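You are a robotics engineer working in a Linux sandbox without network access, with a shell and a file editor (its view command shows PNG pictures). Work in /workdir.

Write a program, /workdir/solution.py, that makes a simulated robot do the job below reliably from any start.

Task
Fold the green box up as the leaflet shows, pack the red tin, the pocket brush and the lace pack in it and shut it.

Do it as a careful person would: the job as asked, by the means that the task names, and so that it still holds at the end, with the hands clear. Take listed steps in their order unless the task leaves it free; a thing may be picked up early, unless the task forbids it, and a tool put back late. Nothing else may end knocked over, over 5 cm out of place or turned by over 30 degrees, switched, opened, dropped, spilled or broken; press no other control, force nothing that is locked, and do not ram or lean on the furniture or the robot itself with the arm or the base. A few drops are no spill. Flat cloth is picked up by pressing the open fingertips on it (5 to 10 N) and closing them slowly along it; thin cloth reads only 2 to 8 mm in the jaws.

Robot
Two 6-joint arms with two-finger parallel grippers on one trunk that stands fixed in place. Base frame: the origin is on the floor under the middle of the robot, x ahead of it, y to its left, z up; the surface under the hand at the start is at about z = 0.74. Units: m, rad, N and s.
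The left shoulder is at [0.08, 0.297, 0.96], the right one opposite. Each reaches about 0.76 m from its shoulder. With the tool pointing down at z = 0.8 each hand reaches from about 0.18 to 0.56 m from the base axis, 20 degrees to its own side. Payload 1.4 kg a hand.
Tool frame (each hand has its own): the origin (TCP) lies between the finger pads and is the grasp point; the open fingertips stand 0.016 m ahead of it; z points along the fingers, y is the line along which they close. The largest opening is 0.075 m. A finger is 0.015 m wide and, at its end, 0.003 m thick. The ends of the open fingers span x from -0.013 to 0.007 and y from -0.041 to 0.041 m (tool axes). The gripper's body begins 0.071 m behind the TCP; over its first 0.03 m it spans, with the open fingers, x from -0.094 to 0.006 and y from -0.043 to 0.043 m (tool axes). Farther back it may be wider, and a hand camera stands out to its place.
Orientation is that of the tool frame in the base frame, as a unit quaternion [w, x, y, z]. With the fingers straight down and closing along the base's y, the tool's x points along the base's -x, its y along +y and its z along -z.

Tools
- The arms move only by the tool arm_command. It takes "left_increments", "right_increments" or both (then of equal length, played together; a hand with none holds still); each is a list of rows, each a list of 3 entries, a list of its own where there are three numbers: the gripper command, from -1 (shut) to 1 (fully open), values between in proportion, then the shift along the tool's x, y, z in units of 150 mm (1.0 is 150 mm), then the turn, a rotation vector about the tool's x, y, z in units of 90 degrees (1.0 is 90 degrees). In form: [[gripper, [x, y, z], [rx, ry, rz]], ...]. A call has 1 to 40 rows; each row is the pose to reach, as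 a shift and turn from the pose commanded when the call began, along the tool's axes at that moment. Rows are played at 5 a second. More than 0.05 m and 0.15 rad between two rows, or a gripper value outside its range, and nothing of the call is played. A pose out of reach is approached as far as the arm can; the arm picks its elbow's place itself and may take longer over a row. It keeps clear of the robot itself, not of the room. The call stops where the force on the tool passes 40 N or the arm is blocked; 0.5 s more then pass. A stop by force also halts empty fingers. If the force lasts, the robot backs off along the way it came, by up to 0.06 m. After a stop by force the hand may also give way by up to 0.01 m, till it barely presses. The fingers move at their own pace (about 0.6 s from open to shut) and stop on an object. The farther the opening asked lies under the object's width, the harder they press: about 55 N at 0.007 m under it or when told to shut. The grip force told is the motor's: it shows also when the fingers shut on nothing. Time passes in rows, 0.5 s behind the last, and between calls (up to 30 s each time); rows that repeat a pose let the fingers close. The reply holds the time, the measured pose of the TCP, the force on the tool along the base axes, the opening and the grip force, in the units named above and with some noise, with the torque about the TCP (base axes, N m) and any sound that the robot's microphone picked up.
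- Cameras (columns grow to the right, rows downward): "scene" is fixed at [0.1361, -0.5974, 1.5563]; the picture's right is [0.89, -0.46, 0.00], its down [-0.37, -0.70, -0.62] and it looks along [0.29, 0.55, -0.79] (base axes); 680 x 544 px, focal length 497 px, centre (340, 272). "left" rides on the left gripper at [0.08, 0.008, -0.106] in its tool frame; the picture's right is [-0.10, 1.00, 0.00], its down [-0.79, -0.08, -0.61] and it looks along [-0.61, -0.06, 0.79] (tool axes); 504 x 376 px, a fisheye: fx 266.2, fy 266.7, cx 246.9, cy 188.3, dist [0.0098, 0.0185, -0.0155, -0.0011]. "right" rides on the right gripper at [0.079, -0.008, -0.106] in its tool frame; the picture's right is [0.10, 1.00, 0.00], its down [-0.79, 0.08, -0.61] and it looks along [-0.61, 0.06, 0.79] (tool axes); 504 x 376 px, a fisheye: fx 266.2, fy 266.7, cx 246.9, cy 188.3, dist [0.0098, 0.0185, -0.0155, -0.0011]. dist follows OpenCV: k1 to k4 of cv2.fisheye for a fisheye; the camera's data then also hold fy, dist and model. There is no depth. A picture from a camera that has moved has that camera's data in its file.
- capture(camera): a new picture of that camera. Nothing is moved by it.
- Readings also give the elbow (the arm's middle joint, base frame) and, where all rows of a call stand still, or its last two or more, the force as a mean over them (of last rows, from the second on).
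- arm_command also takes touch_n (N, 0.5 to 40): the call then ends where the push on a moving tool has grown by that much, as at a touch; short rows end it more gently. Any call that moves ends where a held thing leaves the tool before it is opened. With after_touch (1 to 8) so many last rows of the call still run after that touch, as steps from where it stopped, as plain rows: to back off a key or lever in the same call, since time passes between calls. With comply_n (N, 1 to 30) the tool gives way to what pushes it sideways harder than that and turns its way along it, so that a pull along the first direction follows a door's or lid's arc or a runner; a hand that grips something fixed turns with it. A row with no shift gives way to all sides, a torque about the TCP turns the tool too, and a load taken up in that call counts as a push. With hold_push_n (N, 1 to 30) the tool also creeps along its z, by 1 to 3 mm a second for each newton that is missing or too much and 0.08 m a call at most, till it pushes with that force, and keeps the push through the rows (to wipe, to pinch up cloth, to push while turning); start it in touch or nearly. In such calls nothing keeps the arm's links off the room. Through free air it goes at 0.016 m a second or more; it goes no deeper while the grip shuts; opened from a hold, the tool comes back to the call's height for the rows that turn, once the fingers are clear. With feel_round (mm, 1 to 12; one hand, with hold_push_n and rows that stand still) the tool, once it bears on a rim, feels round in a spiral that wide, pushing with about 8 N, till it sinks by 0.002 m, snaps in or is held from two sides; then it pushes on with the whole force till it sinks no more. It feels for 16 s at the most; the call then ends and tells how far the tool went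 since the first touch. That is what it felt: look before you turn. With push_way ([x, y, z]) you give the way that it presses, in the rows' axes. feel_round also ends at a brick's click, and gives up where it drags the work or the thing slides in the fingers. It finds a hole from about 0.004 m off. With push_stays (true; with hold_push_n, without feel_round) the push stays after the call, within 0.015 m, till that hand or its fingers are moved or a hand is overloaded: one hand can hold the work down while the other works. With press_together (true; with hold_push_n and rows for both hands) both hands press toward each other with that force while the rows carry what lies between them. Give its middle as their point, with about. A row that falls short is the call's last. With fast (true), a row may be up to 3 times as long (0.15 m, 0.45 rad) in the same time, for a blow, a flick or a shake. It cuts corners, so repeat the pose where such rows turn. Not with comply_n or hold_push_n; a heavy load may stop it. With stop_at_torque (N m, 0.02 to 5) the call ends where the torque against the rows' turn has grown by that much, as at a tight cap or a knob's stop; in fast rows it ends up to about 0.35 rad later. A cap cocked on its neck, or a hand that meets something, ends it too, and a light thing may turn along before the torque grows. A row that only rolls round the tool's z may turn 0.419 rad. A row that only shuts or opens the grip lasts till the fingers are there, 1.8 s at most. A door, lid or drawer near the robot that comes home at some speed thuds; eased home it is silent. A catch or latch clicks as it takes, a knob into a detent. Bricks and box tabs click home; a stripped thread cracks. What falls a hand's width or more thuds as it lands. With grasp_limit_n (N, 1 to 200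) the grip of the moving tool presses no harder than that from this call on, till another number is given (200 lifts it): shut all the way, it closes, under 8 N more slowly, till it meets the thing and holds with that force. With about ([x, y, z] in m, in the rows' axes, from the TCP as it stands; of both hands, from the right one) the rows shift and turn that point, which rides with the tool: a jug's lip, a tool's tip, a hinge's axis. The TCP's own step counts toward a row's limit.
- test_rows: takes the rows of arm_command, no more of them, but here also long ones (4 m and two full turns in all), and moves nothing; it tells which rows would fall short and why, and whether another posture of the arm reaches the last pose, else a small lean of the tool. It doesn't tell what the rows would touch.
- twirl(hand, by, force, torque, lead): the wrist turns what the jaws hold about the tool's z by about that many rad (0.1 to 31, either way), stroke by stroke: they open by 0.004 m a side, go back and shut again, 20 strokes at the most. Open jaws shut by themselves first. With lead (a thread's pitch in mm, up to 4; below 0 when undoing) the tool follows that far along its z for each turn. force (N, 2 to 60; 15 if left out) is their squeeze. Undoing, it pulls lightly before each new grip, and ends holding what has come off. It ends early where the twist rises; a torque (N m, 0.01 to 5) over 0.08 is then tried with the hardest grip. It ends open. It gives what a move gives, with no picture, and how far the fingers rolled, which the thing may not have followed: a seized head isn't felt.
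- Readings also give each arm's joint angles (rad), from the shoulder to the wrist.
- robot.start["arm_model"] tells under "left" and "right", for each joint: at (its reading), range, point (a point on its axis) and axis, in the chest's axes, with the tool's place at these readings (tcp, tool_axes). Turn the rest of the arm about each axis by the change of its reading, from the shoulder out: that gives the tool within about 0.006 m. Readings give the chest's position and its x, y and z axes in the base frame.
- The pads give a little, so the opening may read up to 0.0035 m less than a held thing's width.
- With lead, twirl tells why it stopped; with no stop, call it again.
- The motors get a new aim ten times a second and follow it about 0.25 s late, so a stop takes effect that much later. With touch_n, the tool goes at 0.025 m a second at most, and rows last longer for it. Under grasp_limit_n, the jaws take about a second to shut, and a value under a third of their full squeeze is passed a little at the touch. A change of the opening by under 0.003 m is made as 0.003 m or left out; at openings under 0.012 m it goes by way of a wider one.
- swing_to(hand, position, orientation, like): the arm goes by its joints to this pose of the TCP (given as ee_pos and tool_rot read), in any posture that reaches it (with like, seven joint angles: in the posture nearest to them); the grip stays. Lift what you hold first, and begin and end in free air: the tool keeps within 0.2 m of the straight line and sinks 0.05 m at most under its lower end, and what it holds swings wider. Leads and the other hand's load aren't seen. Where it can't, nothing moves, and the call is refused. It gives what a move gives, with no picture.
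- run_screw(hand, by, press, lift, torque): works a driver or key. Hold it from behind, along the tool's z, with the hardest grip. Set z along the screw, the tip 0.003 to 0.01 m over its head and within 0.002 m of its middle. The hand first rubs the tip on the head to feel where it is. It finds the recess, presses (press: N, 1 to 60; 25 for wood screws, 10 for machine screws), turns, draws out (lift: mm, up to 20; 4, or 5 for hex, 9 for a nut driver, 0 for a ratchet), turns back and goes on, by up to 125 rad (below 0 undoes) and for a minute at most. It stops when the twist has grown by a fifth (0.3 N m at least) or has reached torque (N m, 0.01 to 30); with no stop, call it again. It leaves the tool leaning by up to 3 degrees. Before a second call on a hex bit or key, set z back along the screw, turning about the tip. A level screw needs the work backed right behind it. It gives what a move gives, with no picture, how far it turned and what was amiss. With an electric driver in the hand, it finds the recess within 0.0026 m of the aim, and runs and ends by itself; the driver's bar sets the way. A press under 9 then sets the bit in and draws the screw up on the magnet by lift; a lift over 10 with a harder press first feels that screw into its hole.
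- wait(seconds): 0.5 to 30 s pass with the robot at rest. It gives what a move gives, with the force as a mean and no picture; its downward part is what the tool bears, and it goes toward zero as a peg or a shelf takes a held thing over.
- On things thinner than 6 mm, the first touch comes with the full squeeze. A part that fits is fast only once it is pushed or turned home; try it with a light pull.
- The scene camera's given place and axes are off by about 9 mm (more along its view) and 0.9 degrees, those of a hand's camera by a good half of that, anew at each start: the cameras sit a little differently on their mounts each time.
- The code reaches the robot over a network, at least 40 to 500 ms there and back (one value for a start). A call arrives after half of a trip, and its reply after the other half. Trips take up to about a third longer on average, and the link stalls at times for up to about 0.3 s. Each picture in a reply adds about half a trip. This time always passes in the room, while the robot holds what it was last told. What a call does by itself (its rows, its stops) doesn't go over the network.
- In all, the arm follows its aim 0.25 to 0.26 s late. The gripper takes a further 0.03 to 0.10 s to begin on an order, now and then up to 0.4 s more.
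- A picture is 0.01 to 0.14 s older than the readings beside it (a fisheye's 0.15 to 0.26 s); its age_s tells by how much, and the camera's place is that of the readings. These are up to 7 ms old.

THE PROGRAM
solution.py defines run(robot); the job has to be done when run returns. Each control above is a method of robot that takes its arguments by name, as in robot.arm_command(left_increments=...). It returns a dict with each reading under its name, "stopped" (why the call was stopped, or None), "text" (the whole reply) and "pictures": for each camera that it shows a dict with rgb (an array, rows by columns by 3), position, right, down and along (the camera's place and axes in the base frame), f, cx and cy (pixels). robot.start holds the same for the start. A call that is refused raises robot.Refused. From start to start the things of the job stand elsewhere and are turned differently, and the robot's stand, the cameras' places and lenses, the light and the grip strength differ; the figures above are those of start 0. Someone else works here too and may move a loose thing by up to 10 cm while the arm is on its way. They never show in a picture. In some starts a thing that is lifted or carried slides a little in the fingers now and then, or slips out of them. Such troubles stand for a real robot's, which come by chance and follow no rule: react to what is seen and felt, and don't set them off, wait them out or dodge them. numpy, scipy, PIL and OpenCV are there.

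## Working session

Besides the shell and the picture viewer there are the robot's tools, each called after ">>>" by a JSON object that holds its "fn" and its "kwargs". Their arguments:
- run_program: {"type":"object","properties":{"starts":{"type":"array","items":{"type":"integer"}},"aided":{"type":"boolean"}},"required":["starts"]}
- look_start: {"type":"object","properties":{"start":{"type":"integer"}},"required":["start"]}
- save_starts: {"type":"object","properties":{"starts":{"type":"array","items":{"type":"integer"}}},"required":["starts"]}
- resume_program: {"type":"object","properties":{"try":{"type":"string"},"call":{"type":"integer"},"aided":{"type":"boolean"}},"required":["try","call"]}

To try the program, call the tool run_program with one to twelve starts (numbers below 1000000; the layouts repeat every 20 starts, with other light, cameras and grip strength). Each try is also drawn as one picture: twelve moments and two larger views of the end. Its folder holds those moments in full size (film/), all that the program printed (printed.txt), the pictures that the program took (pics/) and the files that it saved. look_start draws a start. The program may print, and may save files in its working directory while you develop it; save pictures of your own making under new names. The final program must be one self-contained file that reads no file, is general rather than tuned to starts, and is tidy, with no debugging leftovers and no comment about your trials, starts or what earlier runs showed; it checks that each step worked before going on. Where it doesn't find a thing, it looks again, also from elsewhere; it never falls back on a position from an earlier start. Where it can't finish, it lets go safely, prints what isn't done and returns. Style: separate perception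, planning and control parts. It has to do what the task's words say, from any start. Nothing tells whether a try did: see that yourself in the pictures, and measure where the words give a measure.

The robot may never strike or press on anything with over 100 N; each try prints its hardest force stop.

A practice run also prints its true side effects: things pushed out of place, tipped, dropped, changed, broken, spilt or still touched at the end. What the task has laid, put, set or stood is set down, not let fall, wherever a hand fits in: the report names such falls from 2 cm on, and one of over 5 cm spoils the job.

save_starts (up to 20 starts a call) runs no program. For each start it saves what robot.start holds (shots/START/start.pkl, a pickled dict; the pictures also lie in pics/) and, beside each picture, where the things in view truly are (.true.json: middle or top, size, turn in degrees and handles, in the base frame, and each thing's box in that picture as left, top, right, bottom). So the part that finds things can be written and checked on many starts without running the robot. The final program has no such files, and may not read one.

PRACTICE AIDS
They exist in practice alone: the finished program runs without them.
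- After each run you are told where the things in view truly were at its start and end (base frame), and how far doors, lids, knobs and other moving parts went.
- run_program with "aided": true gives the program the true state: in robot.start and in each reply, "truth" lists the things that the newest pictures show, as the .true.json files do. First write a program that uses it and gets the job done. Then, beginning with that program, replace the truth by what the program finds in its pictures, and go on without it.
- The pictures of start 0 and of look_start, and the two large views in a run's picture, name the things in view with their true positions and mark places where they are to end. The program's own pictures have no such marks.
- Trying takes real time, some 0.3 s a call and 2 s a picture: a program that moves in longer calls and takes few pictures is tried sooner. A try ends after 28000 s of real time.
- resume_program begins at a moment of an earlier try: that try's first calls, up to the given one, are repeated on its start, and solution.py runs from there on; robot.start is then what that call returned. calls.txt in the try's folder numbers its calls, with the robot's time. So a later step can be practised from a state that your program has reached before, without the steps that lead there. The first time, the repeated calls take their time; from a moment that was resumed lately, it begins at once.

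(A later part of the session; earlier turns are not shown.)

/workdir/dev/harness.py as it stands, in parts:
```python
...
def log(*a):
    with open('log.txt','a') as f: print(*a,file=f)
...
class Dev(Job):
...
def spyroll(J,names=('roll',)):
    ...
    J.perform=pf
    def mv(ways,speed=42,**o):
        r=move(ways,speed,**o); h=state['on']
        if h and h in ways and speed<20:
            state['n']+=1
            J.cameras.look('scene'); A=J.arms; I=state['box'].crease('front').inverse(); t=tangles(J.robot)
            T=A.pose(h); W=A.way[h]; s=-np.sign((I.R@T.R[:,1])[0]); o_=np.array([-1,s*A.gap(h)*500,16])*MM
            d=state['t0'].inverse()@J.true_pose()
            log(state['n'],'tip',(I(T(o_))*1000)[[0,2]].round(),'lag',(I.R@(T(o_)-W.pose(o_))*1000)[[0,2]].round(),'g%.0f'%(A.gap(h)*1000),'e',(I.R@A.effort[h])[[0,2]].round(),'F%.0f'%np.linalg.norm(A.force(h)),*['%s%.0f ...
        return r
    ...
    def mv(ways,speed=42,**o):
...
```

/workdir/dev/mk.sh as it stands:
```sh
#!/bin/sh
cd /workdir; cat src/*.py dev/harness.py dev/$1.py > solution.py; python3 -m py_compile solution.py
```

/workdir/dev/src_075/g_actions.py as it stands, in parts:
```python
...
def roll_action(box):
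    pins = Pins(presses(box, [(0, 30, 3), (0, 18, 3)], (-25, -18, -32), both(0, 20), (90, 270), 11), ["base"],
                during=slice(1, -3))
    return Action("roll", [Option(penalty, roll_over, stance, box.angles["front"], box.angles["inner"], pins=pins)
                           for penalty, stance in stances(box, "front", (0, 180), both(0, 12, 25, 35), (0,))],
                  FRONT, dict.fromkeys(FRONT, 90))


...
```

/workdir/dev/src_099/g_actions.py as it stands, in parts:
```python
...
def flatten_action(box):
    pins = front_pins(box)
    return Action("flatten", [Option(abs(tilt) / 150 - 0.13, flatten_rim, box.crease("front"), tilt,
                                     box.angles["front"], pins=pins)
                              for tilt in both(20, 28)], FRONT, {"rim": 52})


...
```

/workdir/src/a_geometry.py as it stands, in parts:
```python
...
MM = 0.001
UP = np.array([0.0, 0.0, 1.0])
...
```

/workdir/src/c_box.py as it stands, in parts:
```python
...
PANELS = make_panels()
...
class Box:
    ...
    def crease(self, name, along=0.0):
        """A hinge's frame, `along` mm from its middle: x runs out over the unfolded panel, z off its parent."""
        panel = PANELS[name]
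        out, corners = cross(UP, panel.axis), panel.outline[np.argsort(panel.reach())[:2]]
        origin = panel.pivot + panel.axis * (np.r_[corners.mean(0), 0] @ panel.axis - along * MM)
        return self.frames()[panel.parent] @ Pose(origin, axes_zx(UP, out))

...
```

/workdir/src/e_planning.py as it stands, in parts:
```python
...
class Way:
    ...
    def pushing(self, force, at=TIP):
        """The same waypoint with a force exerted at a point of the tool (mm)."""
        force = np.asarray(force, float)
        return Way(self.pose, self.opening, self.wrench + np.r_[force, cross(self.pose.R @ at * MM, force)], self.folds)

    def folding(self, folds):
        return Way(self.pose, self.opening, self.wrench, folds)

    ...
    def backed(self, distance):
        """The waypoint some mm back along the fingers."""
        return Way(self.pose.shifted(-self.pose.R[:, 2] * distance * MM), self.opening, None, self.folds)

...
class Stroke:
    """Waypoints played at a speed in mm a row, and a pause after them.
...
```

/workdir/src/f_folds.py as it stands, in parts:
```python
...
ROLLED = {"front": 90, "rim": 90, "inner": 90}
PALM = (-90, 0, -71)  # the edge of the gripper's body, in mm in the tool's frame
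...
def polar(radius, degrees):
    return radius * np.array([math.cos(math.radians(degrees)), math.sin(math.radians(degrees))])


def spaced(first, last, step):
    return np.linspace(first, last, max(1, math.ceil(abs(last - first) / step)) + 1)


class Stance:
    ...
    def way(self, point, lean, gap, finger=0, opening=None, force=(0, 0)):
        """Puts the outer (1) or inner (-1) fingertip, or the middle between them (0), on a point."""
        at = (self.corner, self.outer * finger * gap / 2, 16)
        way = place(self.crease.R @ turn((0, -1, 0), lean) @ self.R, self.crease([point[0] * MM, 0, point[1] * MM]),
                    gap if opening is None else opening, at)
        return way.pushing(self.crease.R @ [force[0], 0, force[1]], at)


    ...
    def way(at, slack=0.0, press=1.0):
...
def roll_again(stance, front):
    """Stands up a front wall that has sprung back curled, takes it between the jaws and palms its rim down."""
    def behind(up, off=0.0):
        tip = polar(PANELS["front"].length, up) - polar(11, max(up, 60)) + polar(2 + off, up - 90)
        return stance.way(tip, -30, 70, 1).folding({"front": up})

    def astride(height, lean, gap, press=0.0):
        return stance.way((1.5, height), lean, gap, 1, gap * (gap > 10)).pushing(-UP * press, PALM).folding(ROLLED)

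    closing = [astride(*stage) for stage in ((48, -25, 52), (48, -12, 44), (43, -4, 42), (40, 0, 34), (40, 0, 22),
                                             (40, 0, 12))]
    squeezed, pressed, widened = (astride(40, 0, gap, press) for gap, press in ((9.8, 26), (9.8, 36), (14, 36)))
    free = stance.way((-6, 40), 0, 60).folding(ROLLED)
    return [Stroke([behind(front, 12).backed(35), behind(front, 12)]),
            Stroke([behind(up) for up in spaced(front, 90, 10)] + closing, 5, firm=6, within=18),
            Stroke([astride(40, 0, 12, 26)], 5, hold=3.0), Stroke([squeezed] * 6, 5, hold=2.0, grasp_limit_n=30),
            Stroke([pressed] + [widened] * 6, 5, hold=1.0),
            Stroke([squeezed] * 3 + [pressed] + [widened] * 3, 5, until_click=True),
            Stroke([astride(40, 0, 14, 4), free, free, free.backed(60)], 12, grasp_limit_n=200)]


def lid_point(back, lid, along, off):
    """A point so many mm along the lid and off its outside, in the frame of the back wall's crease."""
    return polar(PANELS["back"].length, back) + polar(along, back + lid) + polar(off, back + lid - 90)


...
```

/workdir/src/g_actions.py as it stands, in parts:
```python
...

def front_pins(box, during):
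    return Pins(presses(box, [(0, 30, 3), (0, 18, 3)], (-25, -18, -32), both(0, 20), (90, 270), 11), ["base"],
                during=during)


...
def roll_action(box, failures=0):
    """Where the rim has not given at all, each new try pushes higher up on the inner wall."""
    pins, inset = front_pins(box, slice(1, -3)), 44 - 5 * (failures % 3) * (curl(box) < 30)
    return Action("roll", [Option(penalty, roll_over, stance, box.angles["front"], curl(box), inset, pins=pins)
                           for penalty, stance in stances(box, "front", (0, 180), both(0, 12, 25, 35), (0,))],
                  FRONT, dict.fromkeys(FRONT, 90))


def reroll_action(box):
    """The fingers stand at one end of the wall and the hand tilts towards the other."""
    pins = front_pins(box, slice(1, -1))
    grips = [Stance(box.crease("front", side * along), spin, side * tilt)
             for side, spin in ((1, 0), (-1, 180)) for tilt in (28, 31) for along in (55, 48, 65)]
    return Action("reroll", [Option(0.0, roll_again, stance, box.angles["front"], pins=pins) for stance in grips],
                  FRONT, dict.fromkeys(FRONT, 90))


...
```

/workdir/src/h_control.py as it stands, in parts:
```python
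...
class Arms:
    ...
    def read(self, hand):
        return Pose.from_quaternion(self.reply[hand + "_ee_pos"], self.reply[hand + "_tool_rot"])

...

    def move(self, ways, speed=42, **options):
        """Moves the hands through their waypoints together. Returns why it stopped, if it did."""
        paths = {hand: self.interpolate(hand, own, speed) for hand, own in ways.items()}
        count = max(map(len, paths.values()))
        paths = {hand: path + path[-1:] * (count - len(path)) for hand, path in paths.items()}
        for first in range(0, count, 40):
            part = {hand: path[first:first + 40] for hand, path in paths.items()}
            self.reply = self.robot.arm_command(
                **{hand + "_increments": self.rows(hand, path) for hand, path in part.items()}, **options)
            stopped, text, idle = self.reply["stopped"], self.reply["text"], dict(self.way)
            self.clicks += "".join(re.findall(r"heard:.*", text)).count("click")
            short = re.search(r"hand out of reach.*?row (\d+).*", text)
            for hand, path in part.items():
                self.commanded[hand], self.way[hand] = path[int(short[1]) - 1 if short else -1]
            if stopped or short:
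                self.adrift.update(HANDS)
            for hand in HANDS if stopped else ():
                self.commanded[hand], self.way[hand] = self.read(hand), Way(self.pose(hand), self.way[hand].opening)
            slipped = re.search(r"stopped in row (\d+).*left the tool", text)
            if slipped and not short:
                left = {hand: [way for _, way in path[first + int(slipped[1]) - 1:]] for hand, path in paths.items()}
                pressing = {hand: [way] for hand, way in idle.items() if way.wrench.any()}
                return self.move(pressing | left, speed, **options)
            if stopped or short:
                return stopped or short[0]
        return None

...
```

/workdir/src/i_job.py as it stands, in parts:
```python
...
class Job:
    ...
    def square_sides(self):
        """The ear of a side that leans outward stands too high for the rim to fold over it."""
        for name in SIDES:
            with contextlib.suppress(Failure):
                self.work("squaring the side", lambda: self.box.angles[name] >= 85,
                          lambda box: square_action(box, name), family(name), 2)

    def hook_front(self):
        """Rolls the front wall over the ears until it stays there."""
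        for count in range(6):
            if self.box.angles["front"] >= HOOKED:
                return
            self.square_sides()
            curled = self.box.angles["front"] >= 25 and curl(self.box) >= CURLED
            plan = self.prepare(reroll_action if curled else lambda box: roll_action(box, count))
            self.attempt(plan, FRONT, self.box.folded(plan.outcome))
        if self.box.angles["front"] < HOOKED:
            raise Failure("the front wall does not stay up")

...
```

```bash
cd /workdir; cat runs/114*/log.txt | tail -30; sed -n 1,60p src/c_box.py
```

```text
26 tip [-28.  32.] lag [-18. -11.] g12 e [-1. -3.] F17 fr90 ri63 in110 s+90 s-90 box [-1. 23.] 0
27 tip [-28.  32.] lag [-18. -11.] g12 e [-1. -3.] F17 fr90 ri63 in110 s+90 s-90 box [-1. 23.] 0
28 tip [-28.  32.] lag [-18. -11.] g12 e [-1. -3.] F17 fr90 ri63 in110 s+90 s-90 box [-1. 23.] 0
29 tip [-28.  32.] lag [-18. -11.] g12 e [-1. -3.] F17 fr90 ri63 in110 s+90 s-90 box [-1. 23.] 0
30 tip [-28.  32.] lag [-18. -11.] g12 e [-1. -3.] F17 fr90 ri64 in110 s+90 s-90 box [-1. 23.] 0
31 tip [-28.  32.] lag [-18. -11.] g12 e [-1. -3.] F17 fr90 ri64 in110 s+90 s-90 box [-1. 23.] 0
32 tip [-28.  32.] lag [-18. -11.] g12 e [-1. -3.] F17 fr90 ri64 in110 s+90 s-90 box [-1. 23.] 0
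33 tip [-28.  32.] lag [-18. -11.] g12 e [-1. -3.] F17 fr90 ri64 in110 s+90 s-90 box [-1. 23.] 0
34 tip [-28.  32.] lag [-18. -11.] g12 e [-1. -3.] F17 fr90 ri64 in110 s+90 s-90 box [-1. 23.] 0
35 tip [-28.  32.] lag [-18. -11.] g12 e [-1. -3.] F17 fr90 ri64 in110 s+90 s-90 box [-1. 23.] 0
36 tip [-28.  32.] lag [-18. -11.] g12 e [-1. -3.] F17 fr90 ri64 in110 s+90 s-90 box [-1. 23.] 0
37 tip [-28.  32.] lag [-18. -11.] g12 e [-1. -3.] F17 fr90 ri64 in110 s+90 s-90 box [-1. 23.] 0
38 tip [-28.  32.] lag [-18. -11.] g12 e [-1. -3.] F17 fr90 ri64 in110 s+90 s-90 box [-1. 23.] 0
39 tip [-28.  32.] lag [-18. -11.] g12 e [-1. -3.] F17 fr90 ri64 in110 s+90 s-90 box [-1. 23.] 0
40 tip [-28.  32.] lag [-18. -11.] g12 e [-1. -3.] F17 fr90 ri64 in110 s+90 s-90 box [-1. 23.] 0
41 tip [-28.  32.] lag [-18. -11.] g12 e [-1. -3.] F17 fr90 ri64 in110 s+90 s-90 box [-1. 23.] 0
42 tip [-28.  32.] lag [-18. -11.] g12 e [-1. -3.] F17 fr90 ri64 in110 s+90 s-90 box [-1. 23.] 0
43 tip [-28.  32.] lag [-18. -11.] g12 e [-1. -3.] F17 fr90 ri64 in110 s+90 s-90 box [-1. 23.] 0
44 tip [-28.  32.] lag [-18. -11.] g12 e [-1. -3.] F17 fr90 ri64 in109 s+90 s-90 box [-1. 23.] 0
45 tip [-27.  31.] lag [-19. -11.] g10 e [0. 0.] F21 fr90 ri65 in113 s+90 s-90 box [-1. 23.] 0
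46 tip [-25.  22.] lag [-13. -20.] g14 e [0. 0.] F27 fr89 ri74 in97 s+90 s-90 box [-1. 22.] 0
47 tip [-25.  30.] lag [-17. -12.] g12 e [0. 0.] F17 fr89 ri74 in98 s+90 s-90 box [-1. 21.] 0
48 tip [-25.  30.] lag [-17. -12.] g12 e [0. 0.] F20 fr89 ri74 in98 s+90 s-90 box [-1. 21.] 0
49 tip [-25.  30.] lag [-17. -12.] g12 e [0. 0.] F20 fr89 ri74 in99 s+90 s-90 box [-1. 21.] 0
50 tip [-23.  22.] lag [-14. -20.] g11 e [0. 0.] F26 fr89 ri72 in101 s+90 s-90 box [-1. 21.] 0
51 tip [-23.  23.] lag [-11. -19.] g14 e [0. 0.] F26 fr89 ri72 in102 s+90 s-90 box [-1. 21.] 0
52 tip [-23.  23.] lag [-11. -19.] g14 e [0. 0.] F26 fr89 ri72 in102 s+90 s-90 box [-1. 21.] 0
53 tip [-23.  23.] lag [-11. -19.] g14 e [0. 0.] F26 fr89 ri72 in101 s+90 s-90 box [-1. 21.] 0
54 tip [-28.  84.] lag [  8. -11.] g60 e [0. 0.] F1 fr52 ri43 in75 s+90 s-90 box [  6. -10.] 0
739 t1782 o61 reroll l r0.66 p0.00#6 pin ~1 ~2: ri33 in87 TRUE ri43 in75 | v5 0.87 at (363,-188,196) d [  5 -10] 2.4
# =============================================================================
# Box model: panels on hinges, in mm on the flat blank. The roll-over front wall
# lies towards -y, the lid towards +y; side +1 is at +x and side -1 at -x.
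# =============================================================================

TABLE_Z = 0.74
CARD = 3 * MM
BOARD, BOARD_LABEL = np.array([120, 280, 8]) * MM, 25 * MM
LEAFLET, LEAFLET_LEAN = np.array([410, 315]) * MM, 30.0
GOODS = {"red tin": np.array([54, 54, 18]) * MM, "pocket brush": np.array([85, 28, 21]) * MM,
         "lace pack": np.array([80, 36, 17]) * MM}


def mirrored(outline, x=1, y=1):
    return [(a * x, b * y) for a, b in outline][::x * y]


def symmetric(half):
    return half + mirrored(half, x=-1)


class Panel:
    def __init__(self, name, parent, pivot, axis, outline):
        self.name, self.parent = name, parent
        self.pivot, self.axis = np.array([*pivot, 0.0]) * MM, np.array([*axis, 0.0])
        self.outline = np.array(outline, float) * MM
        edges = np.roll(self.outline, -1, 0) - self.outline
        self.normals = np.column_stack([edges[:, 1], -edges[:, 0]]) / np.linalg.norm(edges, axis=1)[:, None]
        self.offsets = np.sum(self.normals * self.outline, 1)
        self.length = self.reach().max() / MM

    def reach(self):
        """How far each corner lies out from the hinge."""
        return (self.outline - self.pivot[:2]) @ cross(UP, self.axis)[:2]

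    def beyond(self, xy):
        """How far points lie outside the outline (negative inside)."""
        return (self.normals @ xy.T - self.offsets[:, None]).max(0)


def make_panels():
    side = [(91.5, -78.2), (149.4, -78.2), (149.4, 78.2), (91.5, 78.2)]
    ear = [(95, 78.2), (147.5, 78.2), (147.5, 117.5), (137.3, 137.7), (95, 137.7)]
    wing = [(87.1, 144.9), (99.7, 148.9), (112.5, 159.6), (125.3, 177.6), (136.6, 199.9), (136.6, 266), (87.1, 285.3)]
    panels = [Panel("base", None, (0, 0), (1, 0), symmetric([(91.5, -81.5), (91.5, 81.5)])),
              Panel("front", "base", (0, -81.5), (-1, 0), symmetric([(91, -139.5), (91, -81.5)])),
              Panel("rim", "front", (0, -139.5), (-1, 0), symmetric([(88.3, -146.3), (88.3, -139.5)])),
              Panel("inner", "rim", (0, -146.3), (-1, 0), symmetric([(85.8, -202.4), (88.3, -146.3)])),
              Panel("back", "base", (0, 81.5), (1, 0), symmetric([(91, 81.5), (91, 139.5)])),
              Panel("lid", "back", (0, 139.5), (1, 0), symmetric([(87.1, 139.5), (87.1, 292.7)])),
              Panel("flap", "lid", (0, 292.7), (1, 0), symmetric([(82, 292.7), (70.3, 342.4)]))]
    for s in (1, -1):
        panels += [Panel(("side", s), "base", (91.5 * s, 0), (0, -s), mirrored(side, s)),
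                   Panel(("front ear", s), ("side", s), (0, -78.2), (-1, 0), mirrored(ear, s, -1)),
                   Panel(("back ear", s), ("side", s), (0, 78.2), (1, 0), mirrored(ear, s)),
                   Panel(("wing", s), "lid", (87.1 * s, 0), (0, -s), mirrored(wing, s))]
    return {panel.name: panel for panel in panels}


PANELS = make_panels()
```

```bash
cd /workdir && cat runs/114*/log.txt | head -30; grep -n "" runs/114*/calls.txt | sed -n 625,660p | cut -c1-200; ls runs/114*/pics | grep scene.png | head -40 | tr '\n' ' '
```

```text
581 t1489 o56 pry r r0.74 p0.39#18 ~1: fr54 ri26 in86 TRUE ri35 in75 | v5 0.84 at (435,-105,147) d [ 4 -3] 0.5
598 t1521 o58 drag r r1.00 p0.31#85 ~1:  TRUE ri35 in74 | v3 0.92 at (370,-197,194) d [-1 -3] -0.4
1 tip [-20.  69.] lag [-1.  3.] g72 e [0. 0.] F3 fr52 ri36 in76 s+90 s-90 box [0. 0.] 0
2 tip [-28.  74.] lag [1. 1.] g72 e [0. 0.] F5 fr51 ri36 in75 s+90 s-90 box [0. 0.] 0
3 tip [-34.  75.] lag [ 2. -3.] g72 e [-0. -0.] F2 fr55 ri36 in75 s+90 s-90 box [0. 0.] 0
4 tip [-39.  78.] lag [ 4. -3.] g72 e [-0.  0.] F4 fr61 ri36 in75 s+90 s-90 box [0. 0.] 0
5 tip [-46.  80.] lag [ 4. -3.] g72 e [-1. -0.] F5 fr70 ri36 in75 s+90 s-90 box [0. 0.] 0
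6 tip [-54.  82.] lag [ 4. -2.] g72 e [-1. -0.] F1 fr80 ri36 in75 s+90 s-90 box [0. 0.] 0
7 tip [-43.  72.] lag [1. 0.] g52 e [-2. -0.] F4 fr87 ri36 in75 s+90 s-90 box [0. 0.] 0
8 tip [-42.  60.] lag [-2.  1.] g43 e [-2. -0.] F2 fr90 ri36 in75 s+90 s-90 box [0. 0.] 0
9 tip [-44.  54.] lag [-3.  6.] g43 e [-2. -0.] F2 fr90 ri36 in76 s+90 s-90 box [0. 0.] 0
10 tip [-35.  49.] lag [-3.  7.] g34 e [-2. -1.] F3 fr90 ri39 in85 s+90 s-90 box [0. 1.] 0
11 tip [-24.  47.] lag [-4.  5.] g22 e [-2. -2.] F4 fr90 ri45 in100 s+90 s-90 box [0. 1.] 0
12 tip [-14.  46.] lag [-4.  4.] g12 e [-2. -2.] F7 fr90 ri50 in118 s+90 s-90 box [0. 1.] 0
  ! 631 arm_command stopped in row 9 (left hand): the held thing left the tool; the commanded pose is now the measured one
  ! 632 arm_command stopped in row 14 (left hand): the held thing left the tool; the commanded pose is now the measured one
  ! 633 arm_command stopped in row 13 (left hand): the held thing left the tool; the commanded pose is now the measured one
  ! 634 arm_command stopped in row 10 (left hand): the held thing left the tool; the commanded pose is now the measured one
  ! 635 arm_command stopped in row 9 (left hand): the held thing left the tool; the commanded pose is now the measured one
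  ! 636 arm_command stopped in row 11 (left hand): the held thing left the tool; the commanded pose is now the measured one
  ! 637 arm_command stopped in row 8 (left hand): the held thing left the tool; the commanded pose is now the measured one
  ! 638 arm_command stopped in row 10 (left hand): the held thing left the tool; the commanded pose is now the measured one
  ! 639 arm_command stopped in row 10 (left hand): the held thing left the tool; the commanded pose is now the measured one
  ! 640 arm_command stopped in row 10 (left hand): the held thing left the tool; the commanded pose is now the measured one
  ! 641 arm_command stopped in row 10 (left hand): the held thing left the tool; the commanded pose is now the measured one
  ! 642 arm_command stopped in row 9 (left hand): the held thing left the tool; the commanded pose is now the measured one
  ! 643 arm_command stopped in row 11 (left hand): the held thing left the tool; the commanded pose is now the measured one
  ! 644 arm_command stopped in row 12 (left hand): the held thing left the tool; the commanded pose is now the measured one
  ! 645 arm_command stopped in row 11 (left hand): the held thing left the tool; the commanded pose is now the measured one
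  ! 646 arm_command stopped in row 10 (left hand): the held thing left the tool; the commanded pose is now the measured one
625:625 1511.1 s wait
626:626 1511.4 s capture
627:627 1511.9 s capture
628:628 1517.1 s arm_command
629:629 1518.4 s wait
630:630 1518.7 s capture
631:631 1520.8 s wait
632:632 1524.8 s arm_command
633:633 1526.1 s wait
634:634 1526.4 s capture
635:635 1528.5 s arm_command
636:636 1531.0 s arm_command
637:637 1539.6 s arm_command
638:638 1540.9 s wait
639:639 1541.1 s capture
640:640 1543.2 s arm_command
641:641 1543.6 s capture
642:642 1545.1 s arm_command
643:643 1545.4 s capture
644:644 1546.7 s arm_command
645:645 1547.0 s capture
646:646 1548.7 s arm_command
647:647 1549.0 s capture
648:648 1550.5 s arm_command
649:649 1550.9 s capture
650:650 1552.5 s arm_command
651:651 1552.8 s capture
652:652 1554.2 s arm_command
653:653 1554.5 s capture
654:654 1556.9 s arm_command
655:655 1557.2 s capture
656:656 1558.8 s arm_command
657:657 1559.1 s capture
658:658 1560.7 s arm_command
659:659 1560.9 s capture
660:660 1562.3 s arm_command
651_scene.png 658_scene.png 665_scene.png 689_scene.png 703_scene.png 705_scene.png 707_scene.png 709_scene.png 711_scene.png 713_scene.png 715_scene.png 717_scene.png 719_scene.png 721_scene.png 723_scene.png 725_scene.png 759_scene.png 760_scene.png 761_scene.png 762_scene.png 763_scene.png 764_scene.png 765_scene.png 766_scene.png 767_scene.png 768_scene.png 769_scene.png 770_scene.png 771_scene.png 772_scene.png 773_scene.png 774_scene.png 775_scene.png 776_scene.png 777_scene.png 778_scene.png 779_scene.png 780_scene.png 781_scene.png 782_scene.png 
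```

```bash
cd /workdir && python3 - <<'E'
p='src/f_folds.py'; s=open(p).read()
a=s.index("    closing = [astride(*stage)"); b=s.index("def lid_point")
s=s[:a]+'''    closing = [astride(*stage) for stage in ((48, -25, 52), (48, -12, 44), (43, -4, 42), (40, 0, 34), (40, 0, 22))]
    pumping = [astride(40, 0, gap, 36) for gap in (9.8, 9.8, 9.8, 9.8, 15, 15)]
    free = stance.way((-6, 40), 0, 60).folding(ROLLED)
    return [Stroke([behind(front, 12).backed(35), behind(front, 12)]),
            Stroke([behind(up) for up in spaced(front, 90, 10)] + closing, 5, firm=6, within=18),
            Stroke([astride(42, 0, 12)] * 4 + [astride(40, 0, 12, 34)], 5, hold=4.0),
            Stroke(pumping * 2, 5, until_click=True, grasp_limit_n=45),
            Stroke([astride(40, 0, 15, 4), free, free, free.backed(60)], 12, grasp_limit_n=200)]


'''+s[b:]
open(p,'w').write(s)
p='src/h_control.py'; s=open(p).read()
s=s.replace('''    def move(self, ways, speed=42, **options):
        """Moves the hands through their waypoints together. Returns why it stopped, if it did."""''','''    def move(self, ways, speed=42, patience=6, **options):
        """Moves the hands through their waypoints together. Returns why it stopped, if it did.

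        It goes on where something slides out of the jaws, `patience` times at the most.
        """''')
s=s.replace("if slipped and not short:","if slipped and patience and not short:").replace("return self.move(pressing | left, speed, **options)","return self.move(pressing | left, speed, patience - 1, **options)")
open(p,'w').write(s)
p='src/i_job.py'; s=open(p).read()
s=s.replace('''            self.square_sides()
            curled =''','''            self.square_sides()
            self.arms.clicks = 0
            curled =''')
open(p,'w').write(s)
p='dev/harness.py'; s=open(p).read()
s=s.replace("def mv(ways,speed=42,**o):\n        r=move(ways,speed,**o)","def mv(ways,speed=42,*a,**o):\n        r=move(ways,speed,*a,**o)")
open(p,'w').write(s)
E
grep -n "def mv\|def move" dev/harness.py; grep -c "left the tool" runs/09[6-9]*/log.txt 2>/dev/null | grep -v ":0" ; sh dev/mk.sh r16
```

```text
142:    def mv(ways,speed=42,*a,**o):
160:    def mv(ways,speed=42,**o):
runs/098_start180/log.txt:11
runs/098_start182/log.txt:8
runs/098_start186/log.txt:6
runs/098_start187/log.txt:7
runs/098_start189/log.txt:5
runs/098_start192/log.txt:16
runs/098_start193/log.txt:9
runs/098_start194/log.txt:11
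runs/098_start196/log.txt:9
runs/098_start197/log.txt:9
runs/098_start198/log.txt:7
runs/098_start199/log.txt:6
```

>>> {"fn": "resume_program", "kwargs": {"try": "099_start219", "call": 587, "aided": true}}

```text
start 219: the program ran to its end; ended at 1660 s after 128 calls; force stops 0; side effects: none; picture: runs/115_start219/film.png
truly, at the start (base frame, m): green box middle [0.313, -0.161, 0.741], turned -167.0 degrees; red tin middle [0.386, 0.136, 0.757], turned 92.0 degrees; green box inside top [0.313, -0.163, 0.743], turned -167.0 degrees; pocket brush middle [0.301, 0.133, 0.758], turned 92.0 degrees; lace pack middle [0.221, 0.131, 0.756], turned 92.0 degrees; goods board middle [0.311, 0.134, 0.744], turned 92.0 degrees; green box front wall middle [0.289, -0.053, 0.741], turned to -0.0 degrees (shut 90.0, open 0.0); green box wall top middle [0.282, -0.021, 0.741], turned to -0.0 degrees (shut 90.0, open 0.0); green box inner wall middle [0.275, 0.01, 0.741], turned to -0.0 degrees (shut 90.0, open 0.0); green box left side middle [0.431, -0.135, 0.741], turned to 0.0 degrees (shut 90.0, open 0.0); green box right side middle [0.195, -0.187, 0.741], turned to -0.0 degrees (shut 90.0, open 0.0); green box left front ear middle [0.407, -0.03, 0.741], turned to -0.0 degrees (shut 90.0, open 0.0); green box right front ear middle [0.172, -0.082, 0.741], turned to -0.0 degrees (shut 90.0, open 0.0); green box back wall middle [0.337, -0.269, 0.741], turned to -0.0 degrees (shut 90.0, open 0.0); green box left back ear middle [0.454, -0.24, 0.741], turned to 0.0 degrees (shut 90.0, open 0.0); green box right back ear middle [0.219, -0.292, 0.741], turned to 0.0 degrees (shut 90.0, open 0.0)
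truly, at the end (base frame, m): green box middle [0.364, -0.208, 0.742], turned -168.0 degrees; red tin middle [0.386, 0.136, 0.757], turned 92.0 degrees; green box inside top [0.364, -0.21, 0.743], turned -168.0 degrees; pocket brush middle [0.301, 0.133, 0.758], turned 92.0 degrees; lace pack middle [0.221, 0.131, 0.756], turned 92.0 degrees; green box inner wall middle [0.346, -0.122, 0.799], turned to 72.2 degrees (shut 90.0, open 0.0); green box wall top middle [0.34, -0.094, 0.791], turned to 45.5 degrees (shut 90.0, open 0.0); green box left front ear middle [0.408, -0.118, 0.77], turned to 89.2 degrees (shut 90.0, open 0.0); green box front wall middle [0.343, -0.111, 0.765], turned to 52.1 degrees (shut 90.0, open 0.0); green box left side middle [0.453, -0.189, 0.771], turned to 90.3 degrees (shut 90.0, open 0.0); green box right front ear middle [0.286, -0.143, 0.771], turned to 87.1 degrees (shut 90.0, open 0.0); green box right side middle [0.274, -0.227, 0.771], turned to 89.6 degrees (shut 90.0, open 0.0); green box left back ear middle [0.441, -0.272, 0.77], turned to 88.9 degrees (shut 90.0, open 0.0); green box right back ear middle [0.319, -0.298, 0.771], turned to 88.2 degrees (shut 90.0, open 0.0); green box back wall middle [0.387, -0.316, 0.741], turned to -0.0 degrees (shut 90.0, open 0.0); green box lid middle [0.409, -0.42, 0.741], turned to 0.0 degrees (shut 90.0, open 0.0)
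truly, parts that move: green box front wall turns from 90 (shut) to 0 (open) degrees: -0 at the start, -0 to 90.4 on the way, 52.1 at the end; green box wall top turns from 90 (shut) to 0 (open) degrees: -0 at the start, -0 to 82.3 on the way, 45.5 at the end; green box inner wall turns from 90 (shut) to 0 (open) degrees: -0 at the start, -0 to 119.7 on the way, 72.2 at the end; green box left side turns from 90 (shut) to 0 (open) degrees: 0 at the start, 0 to 91.4 on the way, 90.3 at the end; green box right side turns from 90 (shut) to 0 (open) degrees: -0 at the start, -0 to 89.7 on the way, 89.6 at the end; green box left front ear turns from 90 (shut) to 0 (open) degrees: -0 at the start, -0 to 90 on the way, 89.2 at the end; green box right front ear turns from 90 (shut) to 0 (open) degrees: -0 at the start, -0 to 90 on the way, 87.1 at the end; green box back wall turns from 90 (shut) to 0 (open) degrees: -0 at the start, -0.4 to -0 on the way, -0 at the end
fr52 ri35 in75 s+90 fe+87 be+88 s-91 fe-89 be-89
plan 30.705153465270996
END fr52 ri46 in72 s+90 fe+87 be+88 s-90 fe-89 be-89 0
```

```bash
cd /workdir; cat runs/115*/log.txt | tail -32; python3 - <<'E'
import glob,re
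for f in sorted(glob.glob('/workdir/runs/09[5-8]*/log.txt')):
    n=[int(m) for m in re.findall(r'! (\d+) arm_command stopped in row \d+ .*left the tool',open(f).read())]
    best=c=1
    for a,b in zip(n,n[1:]):
        c=c+1 if b==a+1 else 1; best=max(best,c)
    print(f[14:-8],len(n),best,end=' | ')
E
```

```text
581 t1490 o56 pry r r0.74 p0.39#18 ~1: ri26 in86 TRUE ri35 in75 | v5 0.85 at (436,-105,147) d [ 4 -3] 0.5
598 t1521 o58 drag r r1.00 p0.31#85 ~1:  TRUE ri35 in74 | v3 0.92 at (371,-196,193) d [-2 -3] -0.6
1 tip [-20.  68.] lag [-1.  2.] g72 e [0. 0.] F2 fr51 ri36 in76 s+90 s-90 box [0. 0.] 0
2 tip [-29.  74.] lag [-0.  1.] g72 e [0. 0.] F4 fr51 ri36 in75 s+90 s-90 box [0. 0.] 0
3 tip [-33.  75.] lag [ 3. -3.] g72 e [-0. -0.] F3 fr55 ri36 in75 s+90 s-90 box [0. 0.] 0
4 tip [-39.  79.] lag [ 4. -2.] g72 e [-0. -0.] F3 fr62 ri36 in75 s+90 s-90 box [0. 0.] 0
5 tip [-46.  81.] lag [ 5. -3.] g72 e [-1. -0.] F3 fr70 ri36 in75 s+90 s-90 box [0. 0.] 0
6 tip [-53.  82.] lag [ 5. -3.] g72 e [-1. -0.] F4 fr79 ri36 in75 s+90 s-90 box [0. 0.] 0
7 tip [-43.  73.] lag [1. 0.] g52 e [-2. -0.] F3 fr87 ri36 in75 s+90 s-90 box [0. 0.] 0
8 tip [-42.  61.] lag [-2.  1.] g43 e [-2. -0.] F4 fr90 ri36 in75 s+90 s-90 box [0. 0.] 0
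9 tip [-44.  54.] lag [-3.  6.] g43 e [-2. -0.] F11 fr90 ri36 in75 s+90 s-90 box [0. 0.] 0
10 tip [-35.  50.] lag [-3.  7.] g34 e [-2. -1.] F11 fr90 ri39 in84 s+90 s-90 box [0. 0.] 0
11 tip [-22.  46.] lag [-3.  4.] g20 e [-2. -2.] F7 fr90 ri47 in103 s+90 s-90 box [0. 1.] 0
  ! 629 arm_command stopped in row 4 (left hand): the held thing left the tool; the commanded pose is now the measured one
12 tip [-5. 28.] lag [  5. -14.] g11 e [-2. -2.] F30 fr90 ri71 in104 s+90 s-90 box [0. 1.] 0
13 tip [-5. 28.] lag [  5. -14.] g11 e [-2. -2.] F30 fr90 ri71 in104 s+90 s-90 box [0. 1.] 0
14 tip [-3. 28.] lag [  4. -14.] g9 e [0. 0.] F34 fr90 ri69 in111 s+90 s-90 box [0. 1.] 0
15 tip [-3. 28.] lag [  4. -14.] g9 e [0. 0.] F33 fr90 ri69 in111 s+90 s-90 box [0. 1.] 0
16 tip [-3. 28.] lag [  4. -14.] g9 e [0. 0.] F32 fr90 ri69 in111 s+90 s-90 box [0. 1.] 0
17 tip [-3. 28.] lag [  4. -14.] g9 e [0. 0.] F32 fr90 ri69 in111 s+90 s-90 box [0. 1.] 0
18 tip [-7. 28.] lag [  6. -15.] g14 e [0. 0.] F31 fr89 ri82 in85 s+90 s-90 box [0. 1.] 0
19 tip [-7. 28.] lag [  6. -15.] g14 e [0. 0.] F30 fr89 ri82 in85 s+90 s-90 box [0. 1.] 0
20 tip [-6. 28.] lag [  3. -15.] g13 e [0. 0.] F32 fr89 ri81 in87 s+90 s-90 box [0. 1.] 0
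21 tip [-6. 28.] lag [  3. -15.] g12 e [0. 0.] F32 fr89 ri81 in87 s+90 s-90 box [0. 1.] 0
22 tip [-6. 28.] lag [  3. -15.] g12 e [0. 0.] F32 fr89 ri80 in88 s+90 s-90 box [0. 1.] 0
23 tip [-6. 28.] lag [  3. -15.] g12 e [0. 0.] F32 fr89 ri80 in88 s+90 s-90 box [0. 1.] 0
24 tip [-7. 28.] lag [  6. -15.] g15 e [0. 0.] F32 fr89 ri80 in88 s+90 s-90 box [0. 1.] 0
25 tip [-7. 28.] lag [  6. -15.] g15 e [0. 0.] F30 fr89 ri80 in88 s+90 s-90 box [0. 1.] 0
26 tip [-32.  90.] lag [ 4. -4.] g60 e [0. 0.] F1 fr52 ri46 in72 s+90 s-90 box [ 3. -2.] 0
682 t1660 o61 reroll l r0.73 p0.00#10 pin ~1 ~2: ri43 in76 | v5 0.86 at (368,-196,194) d [ 3 -2] 0.5
095_start168 0 1 | 096_start168 0 1 | 097_start167 0 1 | 098_start180 11 2 | 098_start182 8 2 | 098_start186 6 1 | 098_start187 7 1 | 098_start189 5 1 | 098_start192 16 3 | 098_start193 9 1 | 098_start194 11 1 | 098_start196 9 2 | 098_start197 9 2 | 098_start198 7 2 | 098_start199 6 1 | 
```

```bash
cd /workdir && python3 - <<'E'
p='src/f_folds.py'; s=open(p).read()
a=s.index("    def astride(height, lean, gap, press"); b=s.index("def lid_point")
s=s[:a]+'''    def astride(height, lean, gap):
        return stance.way((1.5, height), lean, gap, 1).folding(ROLLED)

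    def palm(lean, squeeze, press):
        gap = (9.8 + 30 * math.sin(math.radians(lean))) / math.cos(math.radians(lean))
        held = stance.way(np.array([1.5, PANELS["front"].length]) + polar(18, lean - 90), lean, gap, 1, 0)
        held = held.pushing(-UP * press, PALM)
        held.wrench[3:] += stance.crease.R @ [0, -34 * MM * squeeze, 0]
        return held.folding(ROLLED)

    closing = [astride(*stage) for stage in ((48, -25, 52), (48, -12, 44), (43, -4, 42), (40, 0, 34), (40, 0, 22))]
    free = stance.way((-6, 40), 0, 60).folding(ROLLED)
    return [Stroke([behind(front, 12).backed(35), behind(front, 12)]),
            Stroke([behind(up) for up in spaced(front, 90, 10)] + closing, 5, firm=6, within=18),
            Stroke([astride(40, 0, 14)] + [palm(0, 0, 8)] * 4, 5, grasp_limit_n=30),
            Stroke([palm(0, 20, 24)] + [palm(lean, 30, 34) for lean in (3, 5, 7, 9)], 5, until_click=True),
            Stroke([palm(lean, 45, 36) for lean in (10, 12, 14)], 5, until_click=True, grasp_limit_n=45),
            Stroke([palm(4, 15, 6), astride(40, 0, 25), free, free, free.backed(60)], 12, grasp_limit_n=200)]


'''+s[b:]
open(p,'w').write(s)
p='src/g_actions.py'; s=open(p).read()
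s=s.replace("def front_pins(box, during):","def front_pins(box):").replace("                during=during)","                during=slice(1, -3))")
s=s.replace("front_pins(box, slice(1, -3))","front_pins(box)").replace("front_pins(box, slice(1, -1))","front_pins(box)")
open(p,'w').write(s)
E
diff src/g_actions.py dev/src_099/g_actions.py | head -20; grep -n "class Way" -A32 src/e_planning.py; grep -n "    def way" -A14 src/f_folds.py | head -20; sh dev/mk.sh r16
```

```text
99c99
< def front_pins(box):
---
> def front_pins(box, during=slice(None)):
101c101
<                 during=slice(1, -3))
---
>                 during=during)
110c110
<     pins, inset = front_pins(box), 44 - 5 * (failures % 3) * (curl(box) < 30)
---
>     pins, inset = front_pins(box, slice(1, -3)), 44 - 5 * (failures % 3) * (curl(box) < 30)
116,117c116
< def reroll_action(box):
<     """The fingers stand at one end of the wall and the hand tilts towards the other."""
---
> def flatten_action(box):
119,122c118,120
<     grips = [Stance(box.crease("front", side * along), spin, side * tilt)
<              for side, spin in ((1, 0), (-1, 180)) for tilt in (28, 31) for along in (55, 48, 65)]
13:class Way:
14-    """A waypoint: a true tool pose, the opening, the wrench that the tool exerts and the folds made by then."""
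15-
16-    def __init__(self, pose, opening, wrench=None, folds=None):
17-        self.pose, self.opening, self.folds = pose, opening, folds
18-        self.wrench = np.zeros(6) if wrench is None else wrench
19-
20-    def pushing(self, force, at=TIP):
21-        """The same waypoint with a force exerted at a point of the tool (mm)."""
22-        force = np.asarray(force, float)
23-        return Way(self.pose, self.opening, self.wrench + np.r_[force, cross(self.pose.R @ at * MM, force)], self.folds)
24-
25-    def folding(self, folds):
26-        return Way(self.pose, self.opening, self.wrench, folds)
27-
28-    def moved(self, shift):
29-        return Way(shift @ self.pose, self.opening, (self.wrench.reshape(2, 3) @ shift.R.T).ravel(), self.folds)
30-
31-    def backed(self, distance):
32-        """The waypoint some mm back along the fingers."""
33-        return Way(self.pose.shifted(-self.pose.R[:, 2] * distance * MM), self.opening, None, self.folds)
34-
35-    def raised(self, height):
36-        return Way(self.pose.shifted(UP * height * MM), self.opening, None, self.folds)
37-
38-
39-def place(R, point, opening, at=TIP):
40-    """The waypoint that puts a point of the tool (mm) on a point of the room, with an opening in mm."""
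41-    return Way(Pose(np.asarray(point) - R @ at * MM, R), opening * MM)
42-
43-
44-class Stroke:
45-    """Waypoints played at a speed in mm a row, and a pause after them.
34:    def way(self, point, lean, gap, finger=0, opening=None, force=(0, 0)):
35-        """Puts the outer (1) or inner (-1) fingertip, or the middle between them (0), on a point."""
36-        at = (self.corner, self.outer * finger * gap / 2, 16)
37-        way = place(self.crease.R @ turn((0, -1, 0), lean) @ self.R, self.crease([point[0] * MM, 0, point[1] * MM]),
38-                    gap if opening is None else opening, at)
39-        return way.pushing(self.crease.R @ [force[0], 0, force[1]], at)
40-
41-
42-def pry(stance, length, angle, top):
43-    """Lifts a panel off the table: one fingertip presses it by the crease, the other grips its edge."""
44-    foot, gap = 5.0, length - 5.0
45-
46-    def held(lean, opening, press):
47-        point = polar(foot + lean / 12, lean) + polar(1.5, lean + 90)
48-        return stance.way(point, lean - 3, gap, -1, opening, (0, -press))
--
100:    def way(at, slack=0.0, press=1.0):
101-        late = max(at - flat, 0) / (top - flat)
102-        if late:
103-            span = polar(polar(1, flat) @ stand, at) + polar(1.5, at - 90) - stand
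```

>>> {"fn": "resume_program", "kwargs": {"try": "099_start219", "call": 587, "aided": true}}

```text
start 219: the program ran to its end; ended at 1635 s after 111 calls; force stops 0; side effects: none; picture: runs/116_start219/film.png
truly, at the start (base frame, m): green box middle [0.313, -0.161, 0.741], turned -167.0 degrees; red tin middle [0.386, 0.136, 0.757], turned 92.0 degrees; green box inside top [0.313, -0.163, 0.743], turned -167.0 degrees; pocket brush middle [0.301, 0.133, 0.758], turned 92.0 degrees; lace pack middle [0.221, 0.131, 0.756], turned 92.0 degrees; goods board middle [0.311, 0.134, 0.744], turned 92.0 degrees; green box front wall middle [0.289, -0.053, 0.741], turned to -0.0 degrees (shut 90.0, open 0.0); green box wall top middle [0.282, -0.021, 0.741], turned to -0.0 degrees (shut 90.0, open 0.0); green box inner wall middle [0.275, 0.01, 0.741], turned to -0.0 degrees (shut 90.0, open 0.0); green box left side middle [0.431, -0.135, 0.741], turned to 0.0 degrees (shut 90.0, open 0.0); green box right side middle [0.195, -0.187, 0.741], turned to -0.0 degrees (shut 90.0, open 0.0); green box left front ear middle [0.407, -0.03, 0.741], turned to -0.0 degrees (shut 90.0, open 0.0); green box right front ear middle [0.172, -0.082, 0.741], turned to -0.0 degrees (shut 90.0, open 0.0); green box back wall middle [0.337, -0.269, 0.741], turned to -0.0 degrees (shut 90.0, open 0.0); green box left back ear middle [0.454, -0.24, 0.741], turned to 0.0 degrees (shut 90.0, open 0.0); green box right back ear middle [0.219, -0.292, 0.741], turned to 0.0 degrees (shut 90.0, open 0.0)
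truly, at the end (base frame, m): green box middle [0.377, -0.071, 0.742], turned -167.0 degrees; red tin middle [0.386, 0.136, 0.757], turned 92.0 degrees; green box inside top [0.378, -0.072, 0.743], turned -167.0 degrees; pocket brush middle [0.301, 0.133, 0.758], turned 92.0 degrees; lace pack middle [0.221, 0.131, 0.756], turned 92.0 degrees; green box inner wall middle [0.358, 0.015, 0.799], turned to 72.5 degrees (shut 90.0, open 0.0); green box wall top middle [0.352, 0.043, 0.791], turned to 44.4 degrees (shut 90.0, open 0.0); green box front wall middle [0.356, 0.026, 0.765], turned to 52.1 degrees (shut 90.0, open 0.0); green box left front ear middle [0.42, 0.019, 0.77], turned to 89.3 degrees (shut 90.0, open 0.0); green box right front ear middle [0.299, -0.006, 0.771], turned to 86.7 degrees (shut 90.0, open 0.0); green box left side middle [0.466, -0.051, 0.771], turned to 91.3 degrees (shut 90.0, open 0.0); green box right side middle [0.288, -0.091, 0.771], turned to 89.1 degrees (shut 90.0, open 0.0); goods board middle [0.311, 0.134, 0.744], turned 92.0 degrees; green box left back ear middle [0.454, -0.134, 0.77], turned to 88.9 degrees (shut 90.0, open 0.0); green box right back ear middle [0.333, -0.162, 0.771], turned to 88.2 degrees (shut 90.0, open 0.0); green box back wall middle [0.401, -0.179, 0.741], turned to -0.0 degrees (shut 90.0, open 0.0)
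truly, parts that move: green box front wall turns from 90 (shut) to 0 (open) degrees: -0 at the start, -0 to 90.5 on the way, 52.1 at the end; green box wall top turns from 90 (shut) to 0 (open) degrees: -0 at the start, -0 to 81.2 on the way, 44.4 at the end; green box inner wall turns from 90 (shut) to 0 (open) degrees: -0 at the start, -0 to 122.3 on the way, 72.5 at the end; green box left side turns from 90 (shut) to 0 (open) degrees: 0 at the start, 0 to 91.5 on the way, 91.3 at the end; green box right side turns from 90 (shut) to 0 (open) degrees: -0 at the start, -0 to 89.9 on the way, 89.1 at the end; green box left front ear turns from 90 (shut) to 0 (open) degrees: -0 at the start, -0 to 90 on the way, 89.3 at the end; green box right front ear turns from 90 (shut) to 0 (open) degrees: -0 at the start, -0 to 90 on the way, 86.7 at the end; green box back wall turns from 90 (shut) to 0 (open) degrees: -0 at the start, -0.5 to -0 on the way, -0 at the end
fr52 ri35 in75 s+90 fe+87 be+88 s-91 fe-89 be-89
plan 32.66567277908325
END fr52 ri44 in72 s+89 fe+87 be+88 s-91 fe-89 be-89 2
```

```bash
cd /workdir; cat runs/116*/log.txt | tail -22
```

```text
1 tip [-20.  66.] lag [-0.  2.] g72 e [0. 0.] F4 fr52 ri37 in82 s+89 s-91 box [0. 0.] 0
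2 tip [-28.  71.] lag [ 1. -1.] g72 e [0. 0.] F2 fr52 ri36 in75 s+89 s-91 box [0. 0.] 0
3 tip [-35.  77.] lag [ 1. -0.] g72 e [-0.  0.] F3 fr58 ri36 in75 s+89 s-91 box [0. 0.] 0
4 tip [-42.  80.] lag [ 2. -0.] g72 e [-0.  0.] F2 fr66 ri36 in75 s+89 s-91 box [0. 0.] 0
5 tip [-48.  82.] lag [ 3. -1.] g72 e [-1.  0.] F3 fr74 ri36 in75 s+89 s-91 box [0. 0.] 0
6 tip [-56.  84.] lag [ 3. -1.] g72 e [-1.  0.] F3 fr84 ri36 in75 s+89 s-91 box [0. 0.] 0
7 tip [-45.  72.] lag [0. 0.] g52 e [-2. -0.] F3 fr89 ri36 in75 s+89 s-91 box [0. 0.] 0
8 tip [-42.  60.] lag [-0.  1.] g43 e [-2. -0.] F3 fr90 ri36 in75 s+89 s-91 box [0. 0.] 0
9 tip [-43.  54.] lag [-2.  5.] g43 e [-2. -0.] F4 fr90 ri36 in76 s+89 s-91 box [0. 0.] 0
10 tip [-34.  48.] lag [-1.  5.] g34 e [-2. -1.] F9 fr90 ri40 in87 s+89 s-91 box [0. 0.] 0
11 tip [-21.  43.] lag [-1.  1.] g20 e [-2. -3.] F3 fr90 ri46 in104 s+89 s-91 box [0. 1.] 0
12 tip [-8. 42.] lag [-0. -0.] g8 e [-2. -3.] F7 fr90 ri56 in122 s+89 s-91 box [0. 1.] 0
13 tip [-4. 38.] lag [ 4. -4.] g8 e [0. 0.] F21 fr90 ri59 in120 s+89 s-91 box [ 0. -4.] 0
14 tip [-2. 33.] lag [ 7. -9.] g9 e [0. 0.] F29 fr90 ri64 in116 s+89 s-92 box [ 1. -4.] 0
15 tip [-2. 32.] lag [ 7. -9.] g10 e [0. 0.] F29 fr90 ri68 in112 s+89 s-91 box [ 1. -4.] 0
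16 tip [-3. 32.] lag [ 7. -9.] g11 e [0. 0.] F29 fr90 ri72 in108 s+89 s-91 box [ 1. -4.] 0
17 tip [-3. 31.] lag [ 6. -9.] g12 e [0. 0.] F28 fr90 ri76 in104 s+89 s-91 box [ 1. -4.] 0
18 tip [-3. 31.] lag [ 7. -9.] g12 e [0. 0.] F31 fr90 ri77 in103 s+89 s-91 box [ 1. -4.] 0
  ! 643 arm_command heard: click, click
19 tip [-3. 30.] lag [ 7. -9.] g12 e [0. 0.] F30 fr90 ri81 in99 s+89 s-91 box [ 1. -4.] 0
20 tip [-37.  96.] lag [-0.  1.] g60 e [0. 0.] F2 fr52 ri44 in72 s+89 s-91 box [-1. -2.] 0
665 t1635 o61 reroll l r0.31 p0.00#2 pin ~1 ~2: fr53 ri44 in74 | v5 0.91 at (377,-58,194) d [-2 -2] 1.5
```

```bash
cd /workdir && python3 - <<'E'
p='src/f_folds.py'; s=open(p).read()
s=s.replace('''    free = stance.way((-6, 40), 0, 60).folding(ROLLED)
''','''    eased, free = palm(12, 10, 24, 22), stance.way((-6, 40), 0, 60).folding(ROLLED)
''')
s=s.replace("def palm(lean, squeeze, press):","def palm(lean, squeeze, press, opening=0):").replace("polar(18, lean - 90), lean, gap, 1, 0)","polar(18, lean - 90), lean, gap, 1, opening)")
s=s.replace("for lean in (10, 12, 14)], 5","for lean in (10, 12, 14, 16)], 5")
s=s.replace("Stroke([palm(4, 15, 6), astride(40, 0, 25), free, free, free.backed(60)], 12, grasp_limit_n=200)]","Stroke([eased] * 4 + [palm(6, 0, 0, 28), free, free, free.backed(60)], 12, grasp_limit_n=200)]")
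open(p,'w').write(s)
E
sh dev/mk.sh r16
```

```text
(no output)
```

>>> {"fn": "resume_program", "kwargs": {"try": "099_start219", "call": 587, "aided": true}}

```text
start 219: the program ran to its end; ended at 1632 s after 112 calls; force stops 0; side effects: none; picture: runs/117_start219/film.png
truly, at the start (base frame, m): green box middle [0.313, -0.161, 0.741], turned -167.0 degrees; red tin middle [0.386, 0.136, 0.757], turned 92.0 degrees; green box inside top [0.313, -0.163, 0.743], turned -167.0 degrees; pocket brush middle [0.301, 0.133, 0.758], turned 92.0 degrees; lace pack middle [0.221, 0.131, 0.756], turned 92.0 degrees; goods board middle [0.311, 0.134, 0.744], turned 92.0 degrees; green box front wall middle [0.289, -0.053, 0.741], turned to -0.0 degrees (shut 90.0, open 0.0); green box wall top middle [0.282, -0.021, 0.741], turned to -0.0 degrees (shut 90.0, open 0.0); green box inner wall middle [0.275, 0.01, 0.741], turned to -0.0 degrees (shut 90.0, open 0.0); green box left side middle [0.431, -0.135, 0.741], turned to 0.0 degrees (shut 90.0, open 0.0); green box right side middle [0.195, -0.187, 0.741], turned to -0.0 degrees (shut 90.0, open 0.0); green box left front ear middle [0.407, -0.03, 0.741], turned to -0.0 degrees (shut 90.0, open 0.0); green box right front ear middle [0.172, -0.082, 0.741], turned to -0.0 degrees (shut 90.0, open 0.0); green box back wall middle [0.337, -0.269, 0.741], turned to -0.0 degrees (shut 90.0, open 0.0); green box left back ear middle [0.454, -0.24, 0.741], turned to 0.0 degrees (shut 90.0, open 0.0); green box right back ear middle [0.219, -0.292, 0.741], turned to 0.0 degrees (shut 90.0, open 0.0)
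truly, at the end (base frame, m): green box middle [0.371, -0.049, 0.742], turned -168.0 degrees; red tin middle [0.386, 0.136, 0.757], turned 92.0 degrees; green box inside top [0.372, -0.05, 0.743], turned -168.0 degrees; pocket brush middle [0.301, 0.133, 0.758], turned 92.0 degrees; lace pack middle [0.221, 0.131, 0.756], turned 92.0 degrees; green box wall top middle [0.355, 0.028, 0.8], turned to 86.2 degrees (shut 90.0, open 0.0); green box inner wall middle [0.356, 0.025, 0.771], turned to 93.1 degrees (shut 90.0, open 0.0); green box front wall middle [0.354, 0.032, 0.771], turned to 89.5 degrees (shut 90.0, open 0.0); green box left side middle [0.46, -0.03, 0.771], turned to 91.3 degrees (shut 90.0, open 0.0); green box right side middle [0.281, -0.067, 0.771], turned to 89.3 degrees (shut 90.0, open 0.0); goods board middle [0.311, 0.134, 0.744], turned 92.0 degrees; green box left back ear middle [0.448, -0.113, 0.77], turned to 88.9 degrees (shut 90.0, open 0.0); green box right back ear middle [0.326, -0.139, 0.771], turned to 88.2 degrees (shut 90.0, open 0.0); green box back wall middle [0.394, -0.157, 0.741], turned to -0.0 degrees (shut 90.0, open 0.0); green box lid middle [0.416, -0.26, 0.741], turned to 0.0 degrees (shut 90.0, open 0.0); green box left lid wing middle [0.523, -0.241, 0.742], turned to 0.2 degrees (shut 90.0, open 0.0)
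truly, parts that move: green box front wall turns from 90 (shut) to 0 (open) degrees: -0 at the start, -0 to 90.5 on the way, 89.5 at the end; green box wall top turns from 90 (shut) to 0 (open) degrees: -0 at the start, -0 to 86.2 on the way, 86.2 at the end; green box inner wall turns from 90 (shut) to 0 (open) degrees: -0 at the start, -0 to 122 on the way, 93.1 at the end; green box left side turns from 90 (shut) to 0 (open) degrees: 0 at the start, 0 to 91.5 on the way, 91.3 at the end; green box right side turns from 90 (shut) to 0 (open) degrees: -0 at the start, -0 to 89.9 on the way, 89.3 at the end; green box left front ear turns from 90 (shut) to 0 (open) degrees: -0 at the start, -0 to 90 on the way, 89.6 at the end; green box right front ear turns from 90 (shut) to 0 (open) degrees: -0 at the start, -0 to 90 on the way, 89.6 at the end; green box back wall turns from 90 (shut) to 0 (open) degrees: -0 at the start, -0.8 to -0 on the way, -0 at the end
fr52 ri35 in75 s+90 fe+87 be+88 s-91 fe-89 be-89
plan 29.177871227264404
END fr90 ri86 in93 s+89 fe+90 be+88 s-91 fe-90 be-89 2
```

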